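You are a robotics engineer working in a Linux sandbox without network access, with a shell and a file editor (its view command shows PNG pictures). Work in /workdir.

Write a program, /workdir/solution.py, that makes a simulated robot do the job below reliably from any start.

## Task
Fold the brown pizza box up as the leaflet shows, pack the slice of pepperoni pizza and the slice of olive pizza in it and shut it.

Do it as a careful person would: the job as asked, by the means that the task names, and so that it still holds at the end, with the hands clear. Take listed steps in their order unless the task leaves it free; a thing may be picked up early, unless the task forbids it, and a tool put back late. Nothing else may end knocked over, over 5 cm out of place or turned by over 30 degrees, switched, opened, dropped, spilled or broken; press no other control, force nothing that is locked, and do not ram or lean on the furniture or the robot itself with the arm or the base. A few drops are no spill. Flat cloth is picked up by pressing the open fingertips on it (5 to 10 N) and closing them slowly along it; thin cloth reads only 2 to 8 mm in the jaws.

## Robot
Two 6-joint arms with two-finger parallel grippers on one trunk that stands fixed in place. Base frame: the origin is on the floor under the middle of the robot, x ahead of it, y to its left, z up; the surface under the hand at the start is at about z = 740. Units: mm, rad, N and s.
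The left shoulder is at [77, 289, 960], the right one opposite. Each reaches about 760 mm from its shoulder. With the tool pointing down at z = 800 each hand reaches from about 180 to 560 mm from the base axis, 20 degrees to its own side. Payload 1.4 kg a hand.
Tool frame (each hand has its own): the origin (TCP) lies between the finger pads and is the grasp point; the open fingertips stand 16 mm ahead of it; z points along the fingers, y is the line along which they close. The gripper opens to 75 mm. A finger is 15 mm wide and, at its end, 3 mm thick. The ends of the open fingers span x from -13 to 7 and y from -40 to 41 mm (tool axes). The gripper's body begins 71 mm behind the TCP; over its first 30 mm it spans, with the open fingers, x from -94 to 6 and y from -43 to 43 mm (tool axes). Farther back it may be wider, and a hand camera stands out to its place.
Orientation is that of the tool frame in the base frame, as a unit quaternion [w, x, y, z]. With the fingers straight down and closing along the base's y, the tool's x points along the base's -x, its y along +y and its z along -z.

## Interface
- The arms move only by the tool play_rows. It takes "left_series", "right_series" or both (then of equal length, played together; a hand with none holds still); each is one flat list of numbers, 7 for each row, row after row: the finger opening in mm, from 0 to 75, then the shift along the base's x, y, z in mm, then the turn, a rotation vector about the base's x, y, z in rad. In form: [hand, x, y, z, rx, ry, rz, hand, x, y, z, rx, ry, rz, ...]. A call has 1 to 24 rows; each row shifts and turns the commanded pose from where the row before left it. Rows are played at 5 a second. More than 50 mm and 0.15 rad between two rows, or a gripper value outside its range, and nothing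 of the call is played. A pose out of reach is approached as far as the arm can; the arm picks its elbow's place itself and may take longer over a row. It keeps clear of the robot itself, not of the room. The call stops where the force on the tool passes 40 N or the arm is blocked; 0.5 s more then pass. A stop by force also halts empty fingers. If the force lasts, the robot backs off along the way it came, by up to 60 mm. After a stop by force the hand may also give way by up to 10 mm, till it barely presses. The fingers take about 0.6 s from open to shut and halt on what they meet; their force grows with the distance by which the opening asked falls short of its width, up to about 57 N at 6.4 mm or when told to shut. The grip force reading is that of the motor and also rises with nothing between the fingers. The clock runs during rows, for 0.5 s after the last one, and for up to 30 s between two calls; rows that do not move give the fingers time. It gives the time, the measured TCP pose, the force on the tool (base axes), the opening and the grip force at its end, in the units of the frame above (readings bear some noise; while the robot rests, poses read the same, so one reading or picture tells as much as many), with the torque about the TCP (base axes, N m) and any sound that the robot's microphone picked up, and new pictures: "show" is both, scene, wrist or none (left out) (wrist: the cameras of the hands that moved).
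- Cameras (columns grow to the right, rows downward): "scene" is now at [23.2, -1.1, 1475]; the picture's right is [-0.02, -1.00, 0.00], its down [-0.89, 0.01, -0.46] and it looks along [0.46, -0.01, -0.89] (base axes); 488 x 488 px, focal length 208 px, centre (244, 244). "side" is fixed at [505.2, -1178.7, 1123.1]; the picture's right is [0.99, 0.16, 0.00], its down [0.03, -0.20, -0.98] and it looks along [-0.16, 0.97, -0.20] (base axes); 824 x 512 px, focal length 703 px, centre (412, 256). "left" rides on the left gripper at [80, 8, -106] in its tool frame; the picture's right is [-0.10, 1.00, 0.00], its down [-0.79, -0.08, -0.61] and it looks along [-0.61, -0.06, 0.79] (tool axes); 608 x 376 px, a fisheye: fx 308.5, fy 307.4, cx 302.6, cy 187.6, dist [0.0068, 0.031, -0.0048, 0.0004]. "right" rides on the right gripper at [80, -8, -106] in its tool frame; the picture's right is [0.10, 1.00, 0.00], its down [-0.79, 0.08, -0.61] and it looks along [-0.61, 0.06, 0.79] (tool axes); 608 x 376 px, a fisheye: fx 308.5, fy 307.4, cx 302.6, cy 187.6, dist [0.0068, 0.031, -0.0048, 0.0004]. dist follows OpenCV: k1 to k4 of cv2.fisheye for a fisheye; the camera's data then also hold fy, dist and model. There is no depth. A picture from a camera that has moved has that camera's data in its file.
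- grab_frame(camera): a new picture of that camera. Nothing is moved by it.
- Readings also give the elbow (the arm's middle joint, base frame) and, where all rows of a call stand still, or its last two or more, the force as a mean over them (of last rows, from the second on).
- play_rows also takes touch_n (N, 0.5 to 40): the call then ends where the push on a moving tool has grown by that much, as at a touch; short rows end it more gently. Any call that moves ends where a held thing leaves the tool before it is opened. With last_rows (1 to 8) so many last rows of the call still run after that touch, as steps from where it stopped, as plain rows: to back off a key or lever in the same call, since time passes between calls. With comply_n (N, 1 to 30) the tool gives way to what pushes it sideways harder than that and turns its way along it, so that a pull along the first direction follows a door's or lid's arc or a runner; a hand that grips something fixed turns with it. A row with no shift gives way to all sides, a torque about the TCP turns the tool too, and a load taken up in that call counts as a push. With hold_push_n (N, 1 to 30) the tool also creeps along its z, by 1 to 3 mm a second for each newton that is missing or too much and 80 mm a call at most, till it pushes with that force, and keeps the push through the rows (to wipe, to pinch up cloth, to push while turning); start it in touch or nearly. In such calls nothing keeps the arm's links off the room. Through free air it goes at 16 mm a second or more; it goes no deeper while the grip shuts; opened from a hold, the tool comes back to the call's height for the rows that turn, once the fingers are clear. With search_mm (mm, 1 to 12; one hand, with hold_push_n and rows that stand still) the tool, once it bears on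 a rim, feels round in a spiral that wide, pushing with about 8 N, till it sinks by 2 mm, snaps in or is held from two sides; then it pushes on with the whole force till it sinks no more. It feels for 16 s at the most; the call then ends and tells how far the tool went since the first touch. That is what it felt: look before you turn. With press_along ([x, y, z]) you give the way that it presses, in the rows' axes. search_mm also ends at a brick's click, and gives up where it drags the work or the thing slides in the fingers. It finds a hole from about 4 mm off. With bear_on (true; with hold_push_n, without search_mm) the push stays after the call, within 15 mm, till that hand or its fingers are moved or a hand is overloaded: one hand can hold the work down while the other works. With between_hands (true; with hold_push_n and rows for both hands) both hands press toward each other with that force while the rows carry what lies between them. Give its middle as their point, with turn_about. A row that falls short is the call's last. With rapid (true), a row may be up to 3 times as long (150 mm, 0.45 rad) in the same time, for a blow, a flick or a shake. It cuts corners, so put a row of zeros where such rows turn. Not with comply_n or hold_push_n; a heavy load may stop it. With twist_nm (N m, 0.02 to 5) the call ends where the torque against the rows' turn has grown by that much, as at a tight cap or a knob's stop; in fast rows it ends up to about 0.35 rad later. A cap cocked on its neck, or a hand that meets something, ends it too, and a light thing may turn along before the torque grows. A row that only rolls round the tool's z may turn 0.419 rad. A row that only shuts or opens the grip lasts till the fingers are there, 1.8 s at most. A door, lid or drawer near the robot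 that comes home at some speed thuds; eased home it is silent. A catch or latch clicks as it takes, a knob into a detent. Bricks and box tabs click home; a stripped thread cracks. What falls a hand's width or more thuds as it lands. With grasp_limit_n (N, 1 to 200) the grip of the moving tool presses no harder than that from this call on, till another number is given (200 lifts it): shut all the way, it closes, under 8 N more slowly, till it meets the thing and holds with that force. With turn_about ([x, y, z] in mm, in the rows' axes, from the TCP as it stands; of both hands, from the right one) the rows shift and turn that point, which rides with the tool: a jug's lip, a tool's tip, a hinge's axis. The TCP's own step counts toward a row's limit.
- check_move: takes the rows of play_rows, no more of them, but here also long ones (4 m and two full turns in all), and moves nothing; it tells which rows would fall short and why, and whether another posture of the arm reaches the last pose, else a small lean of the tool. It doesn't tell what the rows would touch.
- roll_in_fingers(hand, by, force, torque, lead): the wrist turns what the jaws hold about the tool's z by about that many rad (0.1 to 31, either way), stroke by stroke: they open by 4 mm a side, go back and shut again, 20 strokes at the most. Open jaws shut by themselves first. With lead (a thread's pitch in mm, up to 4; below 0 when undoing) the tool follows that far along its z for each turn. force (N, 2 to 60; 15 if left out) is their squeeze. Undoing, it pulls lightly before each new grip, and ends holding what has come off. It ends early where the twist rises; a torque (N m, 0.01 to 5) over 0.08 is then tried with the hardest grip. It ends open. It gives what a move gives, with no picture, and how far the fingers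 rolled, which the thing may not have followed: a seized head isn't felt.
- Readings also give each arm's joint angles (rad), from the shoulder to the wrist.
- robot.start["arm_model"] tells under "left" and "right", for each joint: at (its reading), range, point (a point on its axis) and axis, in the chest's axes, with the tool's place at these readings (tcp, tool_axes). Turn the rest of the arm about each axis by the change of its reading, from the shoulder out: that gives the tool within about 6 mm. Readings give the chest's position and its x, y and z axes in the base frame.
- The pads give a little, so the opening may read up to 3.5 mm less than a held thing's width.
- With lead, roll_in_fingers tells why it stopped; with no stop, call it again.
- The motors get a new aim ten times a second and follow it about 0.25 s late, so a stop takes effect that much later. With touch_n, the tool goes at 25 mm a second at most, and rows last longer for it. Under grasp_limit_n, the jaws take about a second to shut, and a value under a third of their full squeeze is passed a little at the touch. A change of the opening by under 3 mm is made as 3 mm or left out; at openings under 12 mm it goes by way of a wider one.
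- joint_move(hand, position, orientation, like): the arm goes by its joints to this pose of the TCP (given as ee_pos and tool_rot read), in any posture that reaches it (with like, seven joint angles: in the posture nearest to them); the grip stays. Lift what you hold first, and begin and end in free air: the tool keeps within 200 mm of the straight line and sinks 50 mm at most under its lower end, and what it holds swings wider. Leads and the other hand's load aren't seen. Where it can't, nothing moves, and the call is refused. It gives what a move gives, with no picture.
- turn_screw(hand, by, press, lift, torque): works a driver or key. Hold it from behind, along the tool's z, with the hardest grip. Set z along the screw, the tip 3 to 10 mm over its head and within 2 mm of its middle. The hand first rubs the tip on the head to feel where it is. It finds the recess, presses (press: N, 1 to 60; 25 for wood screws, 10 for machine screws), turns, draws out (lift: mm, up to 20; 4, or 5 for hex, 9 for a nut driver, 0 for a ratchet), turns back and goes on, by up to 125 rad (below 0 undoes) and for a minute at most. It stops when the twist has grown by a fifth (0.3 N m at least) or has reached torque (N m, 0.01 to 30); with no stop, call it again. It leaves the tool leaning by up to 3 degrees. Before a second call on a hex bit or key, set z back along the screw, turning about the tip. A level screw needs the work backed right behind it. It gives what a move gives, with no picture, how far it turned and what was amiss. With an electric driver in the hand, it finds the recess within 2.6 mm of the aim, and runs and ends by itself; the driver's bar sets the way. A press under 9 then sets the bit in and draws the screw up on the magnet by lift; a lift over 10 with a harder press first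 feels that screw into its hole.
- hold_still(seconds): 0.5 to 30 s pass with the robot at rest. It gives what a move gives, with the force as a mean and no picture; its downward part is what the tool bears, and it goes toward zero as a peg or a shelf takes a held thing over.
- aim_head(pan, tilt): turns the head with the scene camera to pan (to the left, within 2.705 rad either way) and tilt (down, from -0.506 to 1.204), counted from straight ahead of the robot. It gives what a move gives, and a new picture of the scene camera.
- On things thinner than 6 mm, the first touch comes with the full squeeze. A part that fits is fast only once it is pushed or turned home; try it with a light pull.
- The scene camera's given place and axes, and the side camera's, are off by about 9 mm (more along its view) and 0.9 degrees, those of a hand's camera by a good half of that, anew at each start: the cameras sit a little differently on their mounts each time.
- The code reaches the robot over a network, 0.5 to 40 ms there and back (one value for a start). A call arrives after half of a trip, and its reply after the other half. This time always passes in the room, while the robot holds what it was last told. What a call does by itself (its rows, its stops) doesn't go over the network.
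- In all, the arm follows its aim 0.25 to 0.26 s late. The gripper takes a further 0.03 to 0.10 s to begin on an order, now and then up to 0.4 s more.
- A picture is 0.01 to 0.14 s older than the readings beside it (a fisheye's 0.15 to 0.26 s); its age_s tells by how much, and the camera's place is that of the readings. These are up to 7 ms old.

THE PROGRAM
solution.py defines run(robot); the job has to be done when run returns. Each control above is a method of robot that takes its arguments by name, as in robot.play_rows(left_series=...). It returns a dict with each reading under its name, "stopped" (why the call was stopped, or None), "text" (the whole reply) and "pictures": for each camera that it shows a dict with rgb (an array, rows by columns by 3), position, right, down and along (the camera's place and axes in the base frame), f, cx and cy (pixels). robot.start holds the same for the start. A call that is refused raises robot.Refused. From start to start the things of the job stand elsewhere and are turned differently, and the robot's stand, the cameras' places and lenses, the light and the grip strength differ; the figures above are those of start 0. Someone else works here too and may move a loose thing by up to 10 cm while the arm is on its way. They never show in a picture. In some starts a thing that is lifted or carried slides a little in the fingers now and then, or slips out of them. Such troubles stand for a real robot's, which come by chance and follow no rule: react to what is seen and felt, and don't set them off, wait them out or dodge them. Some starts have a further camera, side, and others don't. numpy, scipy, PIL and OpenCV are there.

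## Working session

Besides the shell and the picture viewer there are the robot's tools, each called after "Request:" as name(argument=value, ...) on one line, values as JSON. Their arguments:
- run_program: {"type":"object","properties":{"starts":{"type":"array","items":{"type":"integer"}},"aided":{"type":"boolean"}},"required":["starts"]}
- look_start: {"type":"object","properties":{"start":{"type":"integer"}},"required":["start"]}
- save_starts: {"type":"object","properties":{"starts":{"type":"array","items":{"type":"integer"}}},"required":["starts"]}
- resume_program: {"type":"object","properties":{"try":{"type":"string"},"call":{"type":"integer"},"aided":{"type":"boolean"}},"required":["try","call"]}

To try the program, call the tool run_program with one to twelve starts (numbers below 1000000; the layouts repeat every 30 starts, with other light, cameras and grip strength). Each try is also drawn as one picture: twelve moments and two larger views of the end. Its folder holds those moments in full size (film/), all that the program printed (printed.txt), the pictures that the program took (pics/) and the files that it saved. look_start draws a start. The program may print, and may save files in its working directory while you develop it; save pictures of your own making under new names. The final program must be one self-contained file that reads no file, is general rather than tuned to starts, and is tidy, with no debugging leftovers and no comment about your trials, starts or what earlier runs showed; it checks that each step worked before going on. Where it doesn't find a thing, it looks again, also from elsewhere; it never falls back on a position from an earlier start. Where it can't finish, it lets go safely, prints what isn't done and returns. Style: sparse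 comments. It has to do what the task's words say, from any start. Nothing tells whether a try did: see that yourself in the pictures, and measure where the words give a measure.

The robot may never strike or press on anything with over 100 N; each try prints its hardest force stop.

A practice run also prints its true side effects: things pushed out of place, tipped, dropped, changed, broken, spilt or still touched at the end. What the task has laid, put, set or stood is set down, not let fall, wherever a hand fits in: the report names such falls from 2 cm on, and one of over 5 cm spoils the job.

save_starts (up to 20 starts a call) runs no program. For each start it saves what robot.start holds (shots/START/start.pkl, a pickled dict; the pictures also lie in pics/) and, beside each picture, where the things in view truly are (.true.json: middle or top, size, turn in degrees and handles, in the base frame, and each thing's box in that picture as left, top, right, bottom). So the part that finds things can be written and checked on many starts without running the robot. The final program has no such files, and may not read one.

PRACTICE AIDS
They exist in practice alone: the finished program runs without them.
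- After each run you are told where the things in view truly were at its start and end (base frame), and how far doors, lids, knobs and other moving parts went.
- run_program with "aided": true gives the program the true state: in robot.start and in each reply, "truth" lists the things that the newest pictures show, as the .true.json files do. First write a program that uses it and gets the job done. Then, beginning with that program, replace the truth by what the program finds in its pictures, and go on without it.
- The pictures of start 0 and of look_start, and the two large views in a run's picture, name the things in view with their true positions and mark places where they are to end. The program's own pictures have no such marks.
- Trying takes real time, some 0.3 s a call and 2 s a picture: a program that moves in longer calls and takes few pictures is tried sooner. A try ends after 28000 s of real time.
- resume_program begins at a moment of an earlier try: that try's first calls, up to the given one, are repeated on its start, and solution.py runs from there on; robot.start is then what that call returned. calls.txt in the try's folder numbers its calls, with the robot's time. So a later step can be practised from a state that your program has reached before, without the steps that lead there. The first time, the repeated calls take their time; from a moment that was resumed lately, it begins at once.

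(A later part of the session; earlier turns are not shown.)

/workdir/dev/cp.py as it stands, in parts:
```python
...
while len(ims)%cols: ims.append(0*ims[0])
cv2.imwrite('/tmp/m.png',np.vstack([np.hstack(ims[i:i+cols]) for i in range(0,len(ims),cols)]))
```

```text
truly, at the start (base frame, mm): brown pizza box middle [314.0, 79.0, 741.0], turned 11.0 degrees; slice of pepperoni pizza middle [350.0, -206.0, 761.0], turned 20.0 degrees; brown pizza box inside top [314.0, 81.0, 743.0], turned 11.0 degrees; slice of olive pizza middle [258.0, -261.0, 761.0], turned -158.0 degrees; brown pizza box right side middle [423.0, 100.0, 741.0], turned to 0.0 degrees (shut 90.0, open 0.0); brown pizza box front wall middle [336.0, -35.0, 741.0], turned to -0.0 degrees (shut 90.0, open 0.0); brown pizza box back wall middle [292.0, 193.0, 741.0], turned to -0.0 degrees (shut 90.0, open 0.0); brown pizza box left side middle [205.0, 58.0, 741.0], turned to 0.0 degrees (shut 90.0, open 0.0); brown pizza box wall top middle [341.0, -62.0, 741.0], turned to -0.0 degrees (shut 90.0, open 0.0); brown pizza box right back ear middle [401.0, 213.0, 741.0], turned to 0.0 degrees (shut 90.0, open 0.0); brown pizza box right front ear middle [445.0, -16.0, 741.0], turned to -0.0 degrees (shut 90.0, open 0.0); brown pizza box left back ear middle [184.0, 171.0, 741.0], turned to 0.0 degrees (shut 90.0, open 0.0); brown pizza box left front ear middle [228.0, -57.0, 741.0], turned to -0.0 degrees (shut 90.0, open 0.0); brown pizza box inner wall middle [346.0, -88.0, 741.0], turned to 0.0 degrees (shut 90.0, open 0.0); wooden serving board middle [304.0, -234.0, 746.0], turned 120.0 degrees; brown pizza box lid middle [271.0, 301.0, 741.0], turned to 0.0 degrees (shut 90.0, open 0.0)
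truly, at the end (base frame, mm): brown pizza box middle [333.0, 128.0, 741.0], turned 0.0 degrees; slice of pepperoni pizza middle [299.0, 117.0, 752.0], turned -150.0 degrees; brown pizza box inside top [333.0, 130.0, 743.0], turned 0.0 degrees; slice of olive pizza middle [366.0, 137.0, 752.0], turned 29.0 degrees; brown pizza box left back ear middle [273.0, 216.0, 766.0], turned to 89.5 degrees (shut 90.0, open 0.0); brown pizza box back wall middle [333.0, 220.0, 766.0], turned to 89.0 degrees (shut 90.0, open 0.0); wooden serving board middle [304.0, -234.0, 746.0], turned 120.0 degrees; brown pizza box right back ear middle [393.0, 217.0, 766.0], turned to 89.5 degrees (shut 90.0, open 0.0); brown pizza box lid middle [333.0, 134.0, 786.0], turned to 93.2 degrees (shut 90.0, open 0.0); brown pizza box left lid wing middle [251.0, 131.0, 767.0], turned to 88.8 degrees (shut 90.0, open 0.0); brown pizza box left side middle [246.0, 128.0, 766.0], turned to 89.5 degrees (shut 90.0, open 0.0); brown pizza box right lid wing middle [415.0, 132.0, 767.0], turned to 90.4 degrees (shut 90.0, open 0.0); brown pizza box right side middle [420.0, 128.0, 766.0], turned to 89.9 degrees (shut 90.0, open 0.0)
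truly, parts that move: brown pizza box right side turns from 90 (shut) to 0 (open) degrees: 0 at the start, 0 to 139.8 on the way, 89.9 at the end; brown pizza box front wall turns from 90 (shut) to 0 (open) degrees: -0 at the start, -0 to 91.1 on the way, 89.4 at the end; brown pizza box back wall turns from 90 (shut) to 0 (open) degrees: -0 at the start, -0.8 to 90.5 on the way, 89 at the end; brown pizza box left side turns from 90 (shut) to 0 (open) degrees: 0 at the start, 0 to 132.8 on the way, 89.5 at the end; brown pizza box wall top turns from 90 (shut) to 0 (open) degrees: -0 at the start, -0.2 to 98.1 on the way, 89.7 at the end; brown pizza box right back ear turns from 90 (shut) to 0 (open) degrees: 0 at the start, -9.6 to 165 on the way, 89.5 at the end; brown pizza box right front ear turns from 90 (shut) to 0 (open) degrees: -0 at the start, -9.6 to 168.7 on the way, 89.6 at the end; brown pizza box left back ear turns from 90 (shut) to 0 (open) degrees: 0 at the start, 0 to 172 on the way, 89.5 at the end
Trouble: right hand out of reach, approached as far as the arm can row 18 (row 18: the arm would meet the robot's body; short by 10.0 mm and 0.017 rad)
Trouble: right hand out of reach, approached as far as the arm can row 12 (row 12: the arm would meet the robot's body; short by 3.0 mm and 0.0 rad)
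Trouble: there is no clear way for the right arm
The box is folded, packed and shut.

start 340: the program ran to its end; ended at 1838 s after 804 calls; force stops 1, the hardest at 40 N; side effects: none; picture: runs/141_start340/film.png
truly, at the start (base frame, mm): brown pizza box middle [375.0, 157.0, 741.0], turned -15.0 degrees; slice of pepperoni pizza middle [563.0, -225.0, 761.0], turned -75.0 degrees; brown pizza box inside top [375.0, 159.0, 743.0], turned -15.0 degrees; slice of olive pizza middle [517.0, -128.0, 761.0], turned 107.0 degrees; brown pizza box left side middle [268.0, 187.0, 741.0], turned to 0.0 degrees (shut 90.0, open 0.0); brown pizza box left front ear middle [237.0, 73.0, 741.0], turned to -0.0 degrees (shut 90.0, open 0.0); brown pizza box front wall middle [344.0, 45.0, 741.0], turned to -0.0 degrees (shut 90.0, open 0.0); brown pizza box wall top middle [336.0, 19.0, 741.0], turned to -0.0 degrees (shut 90.0, open 0.0); brown pizza box inner wall middle [329.0, -7.0, 741.0], turned to 0.0 degrees (shut 90.0, open 0.0); brown pizza box left back ear middle [299.0, 297.0, 741.0], turned to 0.0 degrees (shut 90.0, open 0.0); brown pizza box back wall middle [406.0, 269.0, 741.0], turned to -0.0 degrees (shut 90.0, open 0.0); brown pizza box right side middle [481.0, 127.0, 741.0], turned to 0.0 degrees (shut 90.0, open 0.0); brown pizza box right front ear middle [450.0, 14.0, 741.0], turned to -0.0 degrees (shut 90.0, open 0.0); brown pizza box right back ear middle [512.0, 238.0, 741.0], turned to 0.0 degrees (shut 90.0, open 0.0); brown pizza box lid middle [435.0, 375.0, 741.0], turned to 0.0 degrees (shut 90.0, open 0.0); brown pizza box left lid wing middle [339.0, 405.0, 741.0], turned to 0.0 degrees (shut 90.0,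 open 0.0)
truly, at the end (base frame, mm): brown pizza box middle [353.0, 101.0, 741.0], turned 2.0 degrees; slice of pepperoni pizza middle [392.0, 113.0, 752.0], turned 33.0 degrees; brown pizza box inside top [353.0, 103.0, 743.0], turned 2.0 degrees; slice of olive pizza middle [353.0, 63.0, 752.0], turned 62.0 degrees; brown pizza box left back ear middle [290.0, 187.0, 766.0], turned to 89.5 degrees (shut 90.0, open 0.0); brown pizza box back wall middle [349.0, 194.0, 766.0], turned to 87.5 degrees (shut 90.0, open 0.0); brown pizza box right back ear middle [409.0, 192.0, 766.0], turned to 89.5 degrees (shut 90.0, open 0.0); brown pizza box left lid wing middle [272.0, 103.0, 767.0], turned to 92.5 degrees (shut 90.0, open 0.0); brown pizza box lid middle [353.0, 108.0, 786.0], turned to 94.7 degrees (shut 90.0, open 0.0); brown pizza box left side middle [266.0, 98.0, 766.0], turned to 89.6 degrees (shut 90.0, open 0.0)
truly, parts that move: brown pizza box left side turns from 90 (shut) to 0 (open) degrees: 0 at the start, 0 to 133.8 on the way, 89.6 at the end; brown pizza box left front ear turns from 90 (shut) to 0 (open) degrees: -0 at the start, -0 to 172 on the way, 89.6 at the end; brown pizza box front wall turns from 90 (shut) to 0 (open) degrees: -0 at the start, -0.1 to 91 on the way, 89.4 at the end; brown pizza box wall top turns from 90 (shut) to 0 (open) degrees: -0 at the start, -0.3 to 96.4 on the way, 90.4 at the end; brown pizza box inner wall turns from 90 (shut) to 0 (open) degrees: 0 at the start, 0 to 109.6 on the way, 88.7 at the end; brown pizza box left back ear turns from 90 (shut) to 0 (open) degrees: 0 at the start, 0 to 172 on the way, 89.5 at the end; brown pizza box back wall turns from 90 (shut) to 0 (open) degrees: -0 at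 the start, -0.6 to 90.5 on the way, 87.5 at the end; brown pizza box right side turns from 90 (shut) to 0 (open) degrees: 0 at the start, 0 to 138.9 on the way, 89.6 at the end
Trouble: stopped in row 17 (left hand): the force on the tool passed its limit at 40 N (the readings are from after the stop); the commanded pose is now the measured one
Trouble: stopped in row 5 (right hand): the held thing left the tool; the commanded pose is now the measured one
The box is folded, packed and shut.

start 341: the program ran to its end; ended at 1545 s after 697 calls; force stops 0; side effects: none; picture: runs/141_start341/film.png
truly, at the start (base frame, mm): brown pizza box middle [357.0, 203.0, 741.0], turned -28.0 degrees; slice of pepperoni pizza middle [405.0, -140.0, 761.0], turned 128.0 degrees; brown pizza box inside top [358.0, 204.0, 743.0], turned -28.0 degrees; slice of olive pizza middle [486.0, -210.0, 761.0], turned -50.0 degrees; brown pizza box left lid wing middle [378.0, 453.0, 741.0], turned to 0.0 degrees (shut 90.0, open 0.0); brown pizza box left back ear middle [315.0, 357.0, 741.0], turned to 0.0 degrees (shut 90.0, open 0.0); brown pizza box lid middle [465.0, 402.0, 741.0], turned to 0.0 degrees (shut 90.0, open 0.0); brown pizza box lid flap middle [515.0, 495.0, 741.0], turned to 0.0 degrees (shut 90.0, open 0.0); brown pizza box back wall middle [412.0, 305.0, 741.0], turned to -0.0 degrees (shut 90.0, open 0.0); brown pizza box left side middle [260.0, 256.0, 741.0], turned to 0.0 degrees (shut 90.0, open 0.0); brown pizza box right lid wing middle [555.0, 357.0, 741.0], turned to 0.0 degrees (shut 90.0, open 0.0); brown pizza box right back ear middle [509.0, 252.0, 741.0], turned to 0.0 degrees (shut 90.0, open 0.0); wooden serving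 board middle [446.0, -175.0, 746.0], turned -132.0 degrees; brown pizza box left front ear middle [204.0, 152.0, 741.0], turned to -0.0 degrees (shut 90.0, open 0.0)
truly, at the end (base frame, mm): brown pizza box middle [312.0, 109.0, 741.0], turned 1.0 degrees; slice of pepperoni pizza middle [273.0, 99.0, 752.0], turned -148.0 degrees; brown pizza box inside top [312.0, 111.0, 743.0], turned 1.0 degrees; slice of olive pizza middle [353.0, 111.0, 752.0], turned 30.0 degrees; brown pizza box left back ear middle [252.0, 197.0, 766.0], turned to 90.0 degrees (shut 90.0, open 0.0); brown pizza box back wall middle [311.0, 201.0, 766.0], turned to 87.9 degrees (shut 90.0, open 0.0); brown pizza box right back ear middle [371.0, 198.0, 766.0], turned to 89.4 degrees (shut 90.0, open 0.0); brown pizza box lid middle [312.0, 116.0, 786.0], turned to 94.3 degrees (shut 90.0, open 0.0); brown pizza box left lid wing middle [231.0, 112.0, 767.0], turned to 93.3 degrees (shut 90.0, open 0.0); brown pizza box left side middle [226.0, 108.0, 766.0], turned to 89.6 degrees (shut 90.0, open 0.0)
truly, parts that move: brown pizza box left lid wing turns from 90 (shut) to 0 (open) degrees: 0 at the start, 0 to 172 on the way, 93.3 at the end; brown pizza box left back ear turns from 90 (shut) to 0 (open) degrees: 0 at the start, 0 to 172 on the way, 90 at the end; brown pizza box lid turns from 90 (shut) to 0 (open) degrees: 0 at the start, -9.6 to 94.3 on the way, 94.3 at the end; brown pizza box lid flap turns from 90 (shut) to 0 (open) degrees: 0 at the start, 0 to 117.7 on the way, 85.5 at the end; brown pizza box back wall turns from 90 (shut) to 0 (open) degrees: -0 at the start, -0.7 to 90.5 on the way, 87.9 at the end; brown pizza box left side turns from 90 (shut) to 0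 (open) degrees: 0 at the start, 0 to 132.6 on the way, 89.6 at the end; brown pizza box right lid wing turns from 90 (shut) to 0 (open) degrees: 0 at the start, 0 to 172 on the way, 89.6 at the end; brown pizza box right back ear turns from 90 (shut) to 0 (open) degrees: 0 at the start, -1.7 to 171.7 on the way, 89.4 at the end
The box is folded, packed and shut.

start 342: the program ran to its end; ended at 1926 s after 812 calls; force stops 0; side effects: none; picture: runs/141_start342/film.png
truly, at the start (base frame, mm): brown pizza box middle [303.0, 166.0, 741.0], turned -33.0 degrees; slice of pepperoni pizza middle [300.0, -140.0, 761.0], turned -172.0 degrees; brown pizza box inside top [304.0, 167.0, 743.0], turned -33.0 degrees; slice of olive pizza middle [401.0, -106.0, 761.0], turned 10.0 degrees; wooden serving board middle [351.0, -123.0, 746.0], turned -72.0 degrees; brown pizza box right front ear middle [333.0, 7.0, 741.0], turned to -0.0 degrees (shut 90.0, open 0.0); brown pizza box inner wall middle [211.0, 22.0, 741.0], turned to 0.0 degrees (shut 90.0, open 0.0); brown pizza box wall top middle [226.0, 45.0, 741.0], turned to -0.0 degrees (shut 90.0, open 0.0); brown pizza box front wall middle [240.0, 68.0, 741.0], turned to -0.0 degrees (shut 90.0, open 0.0); brown pizza box right side middle [396.0, 106.0, 741.0], turned to 0.0 degrees (shut 90.0, open 0.0); brown pizza box left side middle [210.0, 225.0, 741.0], turned to 0.0 degrees (shut 90.0, open 0.0); brown pizza box back wall middle [365.0, 263.0, 741.0], turned to -0.0 degrees (shut 90.0, open 0.0); brown pizza box left front ear middle [146.0, 126.0, 741.0], turned to -0.0 degrees (shut 90.0, open 0.0); brown pizza box left back ear middle [272.0, 322.0, 741.0], turned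 to 0.0 degrees (shut 90.0, open 0.0); brown pizza box right back ear middle [458.0, 203.0, 741.0], turned to 0.0 degrees (shut 90.0, open 0.0); brown pizza box lid middle [425.0, 356.0, 741.0], turned to 0.0 degrees (shut 90.0, open 0.0)
truly, at the end (base frame, mm): brown pizza box middle [343.0, 111.0, 741.0], turned 2.0 degrees; slice of pepperoni pizza middle [383.0, 122.0, 752.0], turned 32.0 degrees; brown pizza box inside top [343.0, 113.0, 743.0], turned 2.0 degrees; slice of olive pizza middle [342.0, 78.0, 752.0], turned 61.0 degrees; brown pizza box left back ear middle [281.0, 198.0, 766.0], turned to 89.4 degrees (shut 90.0, open 0.0); brown pizza box back wall middle [340.0, 203.0, 766.0], turned to 87.5 degrees (shut 90.0, open 0.0); brown pizza box right back ear middle [400.0, 201.0, 766.0], turned to 89.4 degrees (shut 90.0, open 0.0); brown pizza box lid middle [342.0, 118.0, 786.0], turned to 94.7 degrees (shut 90.0, open 0.0); brown pizza box left lid wing middle [261.0, 113.0, 767.0], turned to 92.0 degrees (shut 90.0, open 0.0); brown pizza box left side middle [256.0, 108.0, 766.0], turned to 89.6 degrees (shut 90.0, open 0.0); wooden serving board middle [351.0, -123.0, 746.0], turned -72.0 degrees
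truly, parts that move: brown pizza box right front ear turns from 90 (shut) to 0 (open) degrees: -0 at the start, -5.7 to 172 on the way, 89.6 at the end; brown pizza box inner wall turns from 90 (shut) to 0 (open) degrees: 0 at the start, 0 to 109.5 on the way, 89.4 at the end; brown pizza box wall top turns from 90 (shut) to 0 (open) degrees: -0 at the start, -0.3 to 96.7 on the way, 89.7 at the end; brown pizza box front wall turns from 90 (shut) to 0 (open) degrees: -0 at the start, -0 to 91.4 on the way, 89.4 at the end; brown pizza box right side turns from 90 (shut) to 0 (open) degrees: 0 at the start, 0 to 137.6 on the way, 89.6 at the end; brown pizza box left side turns from 90 (shut) to 0 (open) degrees: 0 at the start, 0 to 128.1 on the way, 89.6 at the end; brown pizza box back wall turns from 90 (shut) to 0 (open) degrees: -0 at the start, -0.5 to 90.5 on the way, 87.5 at the end; brown pizza box left front ear turns from 90 (shut) to 0 (open) degrees: -0 at the start, -0 to 172 on the way, 89.6 at the end
Trouble: there is no clear way for the right arm
The box is folded, packed and shut.

start 343: the program ran to its end; ended at 1464 s after 660 calls; force stops 0; side effects: none; picture: runs/141_start343/film.png
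truly, at the start (base frame, mm): brown pizza box middle [407.0, 174.0, 741.0], turned 21.0 degrees; slice of pepperoni pizza middle [371.0, -225.0, 761.0], turned -85.0 degrees; brown pizza box inside top [406.0, 176.0, 743.0], turned 21.0 degrees; slice of olive pizza middle [342.0, -122.0, 761.0], turned 97.0 degrees; wooden serving board middle [357.0, -174.0, 746.0], turned 15.0 degrees; brown pizza box left front ear middle [347.0, 25.0, 741.0], turned to -0.0 degrees (shut 90.0, open 0.0); brown pizza box left side middle [304.0, 134.0, 741.0], turned to 0.0 degrees (shut 90.0, open 0.0); brown pizza box back wall middle [364.0, 282.0, 741.0], turned to -0.0 degrees (shut 90.0, open 0.0); brown pizza box left back ear middle [262.0, 241.0, 741.0], turned to 0.0 degrees (shut 90.0, open 0.0); brown pizza box inner wall middle [469.0, 16.0, 741.0], turned to 0.0 degrees (shut 90.0, open 0.0); brown pizza box wall top middle [459.0, 41.0, 741.0], turned to -0.0 degrees (shut 90.0, open 0.0); brown pizza box front wall middle [449.0, 67.0, 741.0], turned to -0.0 degrees (shut 90.0, open 0.0); brown pizza box right side middle [510.0, 215.0, 741.0], turned to 0.0 degrees (shut 90.0, open 0.0); brown pizza box right back ear middle [467.0, 322.0, 741.0], turned to 0.0 degrees (shut 90.0, open 0.0); brown pizza box lid middle [324.0, 385.0, 741.0], turned to 0.0 degrees (shut 90.0, open 0.0); brown pizza box left lid wing middle [229.0, 351.0, 741.0], turned to 0.0 degrees (shut 90.0, open 0.0)
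truly, at the end (base frame, mm): brown pizza box middle [348.0, 90.0, 741.0], turned 13.0 degrees; slice of pepperoni pizza middle [380.0, 112.0, 752.0], turned 45.0 degrees; brown pizza box inside top [348.0, 92.0, 743.0], turned 13.0 degrees; slice of olive pizza middle [315.0, 79.0, 752.0], turned -136.0 degrees; brown pizza box back wall middle [327.0, 181.0, 766.0], turned to 87.5 degrees (shut 90.0, open 0.0); brown pizza box left back ear middle [270.0, 163.0, 766.0], turned to 89.6 degrees (shut 90.0, open 0.0); brown pizza box right back ear middle [386.0, 190.0, 765.0], turned to 89.5 degrees (shut 90.0, open 0.0); wooden serving board middle [357.0, -174.0, 746.0], turned 15.0 degrees; brown pizza box lid middle [347.0, 97.0, 786.0], turned to 94.6 degrees (shut 90.0, open 0.0)
truly, parts that move: brown pizza box left front ear turns from 90 (shut) to 0 (open) degrees: -0 at the start, -2.1 to 170.1 on the way, 89.6 at the end; brown pizza box left side turns from 90 (shut) to 0 (open) degrees: 0 at the start, 0 to 135.6 on the way, 89.5 at the end; brown pizza box back wall turns from 90 (shut) to 0 (open) degrees: -0 at the start, -0.5 to 90.5 on the way, 87.5 at the end; brown pizza box left back ear turns from 90 (shut) to 0 (open) degrees: 0 at the start, -2 to 172 on the way, 89.6 at the end; brown pizza box inner wall turns from 90 (shut) to 0 (open) degrees: 0 at the start, 0 to 108.8 on the way, 89.6 at the end; brown pizza box wall top turns from 90 (shut) to 0 (open) degrees: -0 at the start, -0.1 to 98.4 on the way, 89.6 at the end; brown pizza box front wall turns from 90 (shut) to 0 (open) degrees: -0 at the start, -0 to 90.7 on the way, 89.4 at the end; brown pizza box right side turns from 90 (shut) to 0 (open) degrees: 0 at the start, 0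 to 138.7 on the way, 90.5 at the end
The box is folded, packed and shut.

start 344: the program ran to its end; ended at 1617 s after 768 calls; force stops 0; side effects: none; picture: runs/141_start344/film.png
truly, at the start (base frame, mm): brown pizza box middle [345.0, 243.0, 741.0], turned -6.0 degrees; slice of pepperoni pizza middle [351.0, -73.0, 761.0], turned 98.0 degrees; brown pizza box inside top [345.0, 245.0, 743.0], turned -6.0 degrees; slice of olive pizza middle [384.0, -175.0, 761.0], turned -80.0 degrees; brown pizza box left side middle [235.0, 254.0, 741.0], turned to 0.0 degrees (shut 90.0, open 0.0); brown pizza box front wall middle [334.0, 128.0, 741.0], turned to -0.0 degrees (shut 90.0, open 0.0); wooden serving board middle [367.0, -124.0, 746.0], turned -162.0 degrees; brown pizza box back wall middle [357.0, 358.0, 741.0], turned to -0.0 degrees (shut 90.0, open 0.0); brown pizza box wall top middle [331.0, 101.0, 741.0], turned to -0.0 degrees (shut 90.0, open 0.0); brown pizza box inner wall middle [328.0, 74.0, 741.0], turned to 0.0 degrees (shut 90.0, open 0.0); brown pizza box left front ear middle [223.0, 137.0, 741.0], turned to -0.0 degrees (shut 90.0, open 0.0); brown pizza box right side middle [455.0, 232.0, 741.0], turned to 0.0 degrees (shut 90.0, open 0.0); brown pizza box left back ear middle [247.0, 369.0, 741.0], turned to 0.0 degrees (shut 90.0, open 0.0); brown pizza box right front ear middle [443.0, 115.0, 741.0], turned to -0.0 degrees (shut 90.0, open 0.0); brown pizza box right back ear middle [467.0, 347.0, 741.0], turned to 0.0 degrees (shut 90.0, open 0.0); brown pizza box lid middle [368.0, 468.0, 741.0], turned to 0.0 degrees (shut 90.0, open 0.0)
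truly, at the end (base frame, mm): brown pizza box middle [405.0, 117.0, 741.0], turned 1.0 degrees; slice of pepperoni pizza middle [397.0, 143.0, 752.0], turned 91.0 degrees; brown pizza box inside top [405.0, 119.0, 743.0], turned 1.0 degrees; slice of olive pizza middle [417.0, 82.0, 752.0], turned -89.0 degrees; brown pizza box left back ear middle [344.0, 204.0, 766.0], turned to 89.7 degrees (shut 90.0, open 0.0); brown pizza box back wall middle [403.0, 209.0, 766.0], turned to 87.7 degrees (shut 90.0, open 0.0); brown pizza box right back ear middle [463.0, 206.0, 766.0], turned to 89.4 degrees (shut 90.0, open 0.0); brown pizza box left lid wing middle [323.0, 120.0, 767.0], turned to 90.4 degrees (shut 90.0, open 0.0); brown pizza box left side middle [318.0, 116.0, 766.0], turned to 89.6 degrees (shut 90.0, open 0.0); brown pizza box lid middle [405.0, 124.0, 786.0], turned to 94.5 degrees (shut 90.0, open 0.0)
truly, parts that move: brown pizza box left side turns from 90 (shut) to 0 (open) degrees: 0 at the start, 0 to 136 on the way, 89.6 at the end; brown pizza box front wall turns from 90 (shut) to 0 (open) degrees: -0 at the start, -0.3 to 91.1 on the way, 89.4 at the end; brown pizza box back wall turns from 90 (shut) to 0 (open) degrees: -0 at the start, -0.9 to 90.5 on the way, 87.7 at the end; brown pizza box wall top turns from 90 (shut) to 0 (open) degrees: -0 at the start, -0.3 to 98.2 on the way, 90 at the end; brown pizza box inner wall turns from 90 (shut) to 0 (open) degrees: 0 at the start, 0 to 110.3 on the way, 89.2 at the end; brown pizza box left front ear turns from 90 (shut) to 0 (open) degrees: -0 at the start, -2.8 to 172 on the way, 89.6 at the end; brown pizza box right side turns from 90 (shut) to 0 (open) degrees: 0 at the start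, 0 to 137.8 on the way, 89.6 at the end; brown pizza box left back ear turns from 90 (shut) to 0 (open) degrees: 0 at the start, -2.8 to 172 on the way, 89.7 at the end
The box is folded, packed and shut.

start 345: the program ran to its end; ended at 1662 s after 720 calls; force stops 0; side effects: none; picture: runs/141_start345/film.png
truly, at the start (base frame, mm): brown pizza box middle [370.0, 255.0, 741.0], turned 7.0 degrees; slice of pepperoni pizza middle [356.0, -63.0, 761.0], turned -170.0 degrees; brown pizza box inside top [370.0, 257.0, 743.0], turned 7.0 degrees; slice of olive pizza middle [456.0, -25.0, 761.0], turned 12.0 degrees; brown pizza box back wall middle [356.0, 370.0, 741.0], turned to -0.0 degrees (shut 90.0, open 0.0); brown pizza box left back ear middle [246.0, 356.0, 741.0], turned to 0.0 degrees (shut 90.0, open 0.0); brown pizza box lid middle [342.0, 480.0, 741.0], turned to 0.0 degrees (shut 90.0, open 0.0); brown pizza box left side middle [261.0, 241.0, 741.0], turned to 0.0 degrees (shut 90.0, open 0.0); brown pizza box right back ear middle [466.0, 383.0, 741.0], turned to 0.0 degrees (shut 90.0, open 0.0); brown pizza box left lid wing middle [242.0, 470.0, 741.0], turned to 0.0 degrees (shut 90.0, open 0.0); brown pizza box right side middle [480.0, 269.0, 741.0], turned to 0.0 degrees (shut 90.0, open 0.0); brown pizza box right lid wing middle [442.0, 495.0, 741.0], turned to 0.0 degrees (shut 90.0, open 0.0); brown pizza box front wall middle [385.0, 140.0, 741.0], turned to -0.0 degrees (shut 90.0, open 0.0); brown pizza box left front ear middle [275.0, 125.0, 741.0], turned to -0.0 degrees (shut 90.0, open 0.0); brown pizza box lid flap middle [329.0, 585.0, 741.0], turned to 0.0 degrees (shut 90.0, open 0.0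); brown pizza box wall top middle [388.0, 113.0, 741.0], turned to -0.0 degrees (shut 90.0, open 0.0)
truly, at the end (base frame, mm): brown pizza box middle [341.0, 169.0, 741.0], turned -8.0 degrees; slice of pepperoni pizza middle [332.0, 133.0, 752.0], turned 52.0 degrees; brown pizza box inside top [341.0, 171.0, 743.0], turned -8.0 degrees; slice of olive pizza middle [378.0, 177.0, 752.0], turned 23.0 degrees; brown pizza box left back ear middle [294.0, 265.0, 766.0], turned to 89.4 degrees (shut 90.0, open 0.0); brown pizza box back wall middle [354.0, 261.0, 766.0], turned to 87.5 degrees (shut 90.0, open 0.0); brown pizza box right back ear middle [412.0, 248.0, 765.0], turned to 89.4 degrees (shut 90.0, open 0.0); brown pizza box left lid wing middle [261.0, 185.0, 767.0], turned to 92.6 degrees (shut 90.0, open 0.0); brown pizza box left side middle [255.0, 181.0, 766.0], turned to 89.6 degrees (shut 90.0, open 0.0); brown pizza box lid middle [342.0, 176.0, 786.0], turned to 94.7 degrees (shut 90.0, open 0.0); brown pizza box right lid wing middle [423.0, 162.0, 767.0], turned to 90.4 degrees (shut 90.0, open 0.0); brown pizza box right side middle [426.0, 157.0, 766.0], turned to 90.2 degrees (shut 90.0, open 0.0); pizza box leaflet middle [645.0, 423.0, 873.0], turned -83.0 degrees; brown pizza box left front ear middle [272.0, 89.0, 766.0], turned to 89.6 degrees (shut 90.0, open 0.0)
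truly, parts that move: brown pizza box back wall turns from 90 (shut) to 0 (open) degrees: -0 at the start, -1.4 to 90.5 on the way, 87.5 at the end; brown pizza box left back ear turns from 90 (shut) to 0 (open) degrees: 0 at the start, -1.2 to 172 on the way, 89.4 at the end; brown pizza box lid turns from 90 (shut) to 0 (open) degrees: 0 at the start, -5.5 to 94.7 on the way, 94.7 at the end; brown pizza box left side turns from 90 (shut) to 0 (open) degrees: 0 at the start, 0 to 134.8 on the way, 89.6 at the end; brown pizza box right back ear turns from 90 (shut) to 0 (open) degrees: 0 at the start, -6.5 to 172 on the way, 89.4 at the end; brown pizza box left lid wing turns from 90 (shut) to 0 (open) degrees: 0 at the start, 0 to 172 on the way, 92.6 at the end; brown pizza box right side turns from 90 (shut) to 0 (open) degrees: 0 at the start, 0 to 138.1 on the way, 90.2 at the end; brown pizza box right lid wing turns from 90 (shut) to 0 (open) degrees: 0 at the start, 0 to 172 on the way, 90.4 at the end
The box is folded, packed and shut.

start 346: the program ran to its end; ended at 1544 s after 703 calls; force stops 0; side effects: none; picture: runs/141_start346/film.png
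truly, at the start (base frame, mm): brown pizza box middle [448.0, 253.0, 741.0], turned 43.0 degrees; slice of pepperoni pizza middle [639.0, -81.0, 761.0], turned 34.0 degrees; brown pizza box inside top [447.0, 254.0, 743.0], turned 43.0 degrees; slice of olive pizza middle [563.0, -156.0, 761.0], turned -144.0 degrees; brown pizza box left side middle [367.0, 178.0, 741.0], turned to 0.0 degrees (shut 90.0, open 0.0); brown pizza box left back ear middle [289.0, 262.0, 741.0], turned to 0.0 degrees (shut 90.0, open 0.0); brown pizza box left front ear middle [447.0, 92.0, 741.0], turned to -0.0 degrees (shut 90.0, open 0.0); brown pizza box back wall middle [369.0, 338.0, 741.0], turned to -0.0 degrees (shut 90.0, open 0.0); brown pizza box front wall middle [527.0, 168.0, 741.0], turned to -0.0 degrees (shut 90.0, open 0.0); brown pizza box wall top middle [545.0, 148.0, 741.0], turned to -0.0 degrees (shut 90.0, open 0.0); brown pizza box inner wall middle [564.0, 129.0, 741.0], turned to 0.0 degrees (shut 90.0, open 0.0); brown pizza box left lid wing middle [218.0, 353.0, 741.0], turned to 0.0 degrees (shut 90.0, open 0.0); brown pizza box right side middle [529.0, 329.0, 741.0], turned to -0.0 degrees (shut 90.0, open 0.0); brown pizza box lid middle [294.0, 419.0, 741.0], turned to -0.0 degrees (shut 90.0, open 0.0); brown pizza box right back ear middle [450.0, 413.0, 741.0], turned to 0.0 degrees (shut 90.0, open 0.0); brown pizza box right front ear middle [609.0, 243.0, 741.0], turned to -0.0 degrees (shut 90.0, open 0.0)
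truly, at the end (base frame, mm): brown pizza box middle [405.0, 155.0, 741.0], turned -3.0 degrees; slice of pepperoni pizza middle [393.0, 185.0, 752.0], turned 119.0 degrees; brown pizza box inside top [405.0, 157.0, 743.0], turned -3.0 degrees; slice of olive pizza middle [407.0, 115.0, 752.0], turned -61.0 degrees; brown pizza box left back ear middle [350.0, 247.0, 766.0], turned to 89.4 degrees (shut 90.0, open 0.0); brown pizza box back wall middle [410.0, 248.0, 766.0], turned to 87.5 degrees (shut 90.0, open 0.0); brown pizza box left lid wing middle [324.0, 164.0, 767.0], turned to 94.5 degrees (shut 90.0, open 0.0); brown pizza box left side middle [318.0, 160.0, 766.0], turned to 89.6 degrees (shut 90.0, open 0.0); brown pizza box right back ear middle [469.0, 240.0, 765.0], turned to 89.4 degrees (shut 90.0, open 0.0); brown pizza box lid middle [405.0, 162.0, 786.0], turned to 94.7 degrees (shut 90.0, open 0.0)
truly, parts that move: brown pizza box left side turns from 90 (shut) to 0 (open) degrees: 0 at the start, 0 to 134.5 on the way, 89.6 at the end; brown pizza box left back ear turns from 90 (shut) to 0 (open) degrees: 0 at the start, -0.7 to 172 on the way, 89.4 at the end; brown pizza box left front ear turns from 90 (shut) to 0 (open) degrees: -0 at the start, -0.7 to 172 on the way, 89.6 at the end; brown pizza box back wall turns from 90 (shut) to 0 (open) degrees: -0 at the start, -1 to 90.5 on the way, 87.5 at the end; brown pizza box front wall turns from 90 (shut) to 0 (open) degrees: -0 at the start, -0 to 91.3 on the way, 89.4 at the end; brown pizza box wall top turns from 90 (shut) to 0 (open) degrees: -0 at the start, -0.2 to 97.9 on the way, 89.5 at the end; brown pizza box inner wall turns from 90 (shut) to 0 (open) degrees: 0 at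 the start, 0 to 106.1 on the way, 89.6 at the end; brown pizza box left lid wing turns from 90 (shut) to 0 (open) degrees: 0 at the start, 0 to 172 on the way, 94.5 at the end
The box is folded, packed and shut.

start 347: the program ran to its end; ended at 1844 s after 776 calls; force stops 2, the hardest at 40 N; side effects: none; picture: runs/141_start347/film.png
truly, at the start (base frame, mm): brown pizza box middle [309.0, 186.0, 741.0], turned -5.0 degrees; slice of pepperoni pizza middle [401.0, -115.0, 761.0], turned 64.0 degrees; brown pizza box inside top [309.0, 188.0, 743.0], turned -5.0 degrees; slice of olive pizza middle [374.0, -219.0, 761.0], turned -114.0 degrees; brown pizza box right side middle [420.0, 176.0, 741.0], turned to 0.0 degrees (shut 90.0, open 0.0); wooden serving board middle [388.0, -167.0, 746.0], turned 164.0 degrees; brown pizza box inner wall middle [294.0, 16.0, 741.0], turned to 0.0 degrees (shut 90.0, open 0.0); brown pizza box front wall middle [299.0, 71.0, 741.0], turned to -0.0 degrees (shut 90.0, open 0.0); brown pizza box back wall middle [319.0, 301.0, 741.0], turned to -0.0 degrees (shut 90.0, open 0.0); brown pizza box wall top middle [297.0, 43.0, 741.0], turned to -0.0 degrees (shut 90.0, open 0.0); brown pizza box right front ear middle [409.0, 59.0, 741.0], turned to -0.0 degrees (shut 90.0, open 0.0); brown pizza box right back ear middle [429.0, 291.0, 741.0], turned to 0.0 degrees (shut 90.0, open 0.0); brown pizza box left side middle [199.0, 196.0, 741.0], turned to 0.0 degrees (shut 90.0, open 0.0); brown pizza box left front ear middle [189.0, 79.0, 741.0], turned to -0.0 degrees (shut 90.0, open 0.0); brown pizza box left back ear middle [209.0, 310.0, 741.0], turned to 0.0 degrees (shut 90.0,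 open 0.0); brown pizza box lid middle [329.0, 411.0, 741.0], turned to 0.0 degrees (shut 90.0, open 0.0)
truly, at the end (base frame, mm): brown pizza box middle [334.0, 84.0, 741.0], turned 14.0 degrees; slice of pepperoni pizza middle [337.0, 46.0, 752.0], turned 74.0 degrees; brown pizza box inside top [334.0, 86.0, 743.0], turned 14.0 degrees; slice of olive pizza middle [332.0, 120.0, 752.0], turned -105.0 degrees; brown pizza box back wall middle [312.0, 174.0, 766.0], turned to 87.8 degrees (shut 90.0, open 0.0); brown pizza box left back ear middle [255.0, 156.0, 766.0], turned to 89.9 degrees (shut 90.0, open 0.0); brown pizza box right back ear middle [371.0, 184.0, 766.0], turned to 89.9 degrees (shut 90.0, open 0.0); wooden serving board middle [388.0, -167.0, 746.0], turned 164.0 degrees
truly, parts that move: brown pizza box right side turns from 90 (shut) to 0 (open) degrees: 0 at the start, 0 to 135.6 on the way, 89.6 at the end; brown pizza box inner wall turns from 90 (shut) to 0 (open) degrees: 0 at the start, 0 to 110.4 on the way, 89.5 at the end; brown pizza box front wall turns from 90 (shut) to 0 (open) degrees: -0 at the start, -0 to 91.3 on the way, 89.4 at the end; brown pizza box back wall turns from 90 (shut) to 0 (open) degrees: -0 at the start, -0.6 to 90.5 on the way, 87.8 at the end; brown pizza box wall top turns from 90 (shut) to 0 (open) degrees: -0 at the start, -0.3 to 98 on the way, 89.6 at the end; brown pizza box right front ear turns from 90 (shut) to 0 (open) degrees: -0 at the start, -2.3 to 172 on the way, 89.6 at the end; brown pizza box right back ear turns from 90 (shut) to 0 (open) degrees: 0 at the start, -2.2 to 170.6 on the way, 89.9 at the end; brown pizza box left side turns from 90 (shut) to 0 (open) degrees: 0 at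 the start, 0 to 138.1 on the way, 89.6 at the end
Trouble: stopped in row 18 (left hand): the force on the tool passed its limit at 40 N (the readings are from after the stop); the commanded pose is now the measured one
Trouble: stopped in row 11 (left hand): the force on the tool passed its limit at 40 N (the readings are from after the stop); the commanded pose is now the measured one
The box is folded, packed and shut.
```

```bash
cd /workdir
cat > dev/ends.py <<'E'
import cv2,numpy as np,glob,sys
rows=[]
for d in sys.argv[1:]:
    a=cv2.imread(sorted(glob.glob(f'runs/{d}/film/*.png'))[-1])
    a=cv2.resize(a,None,fx=376/a.shape[0],fy=376/a.shape[0],interpolation=cv2.INTER_AREA)
    ps=sorted(glob.glob(f'runs/{d}/pics/*.png'),key=lambda p:int(p.split('/')[-1].split('_')[0]))
    b=cv2.resize(cv2.imread(ps[-1]),(608,376))
    r=np.hstack([a,b]); cv2.putText(r,d[-3:],(5,22),0,.8,(0,0,255),2); rows.append(r)
cv2.imwrite('/tmp/m.png',np.vstack(rows))
E
python3 dev/ends.py 141_start347 141_start340
```

```text
(no output)
```

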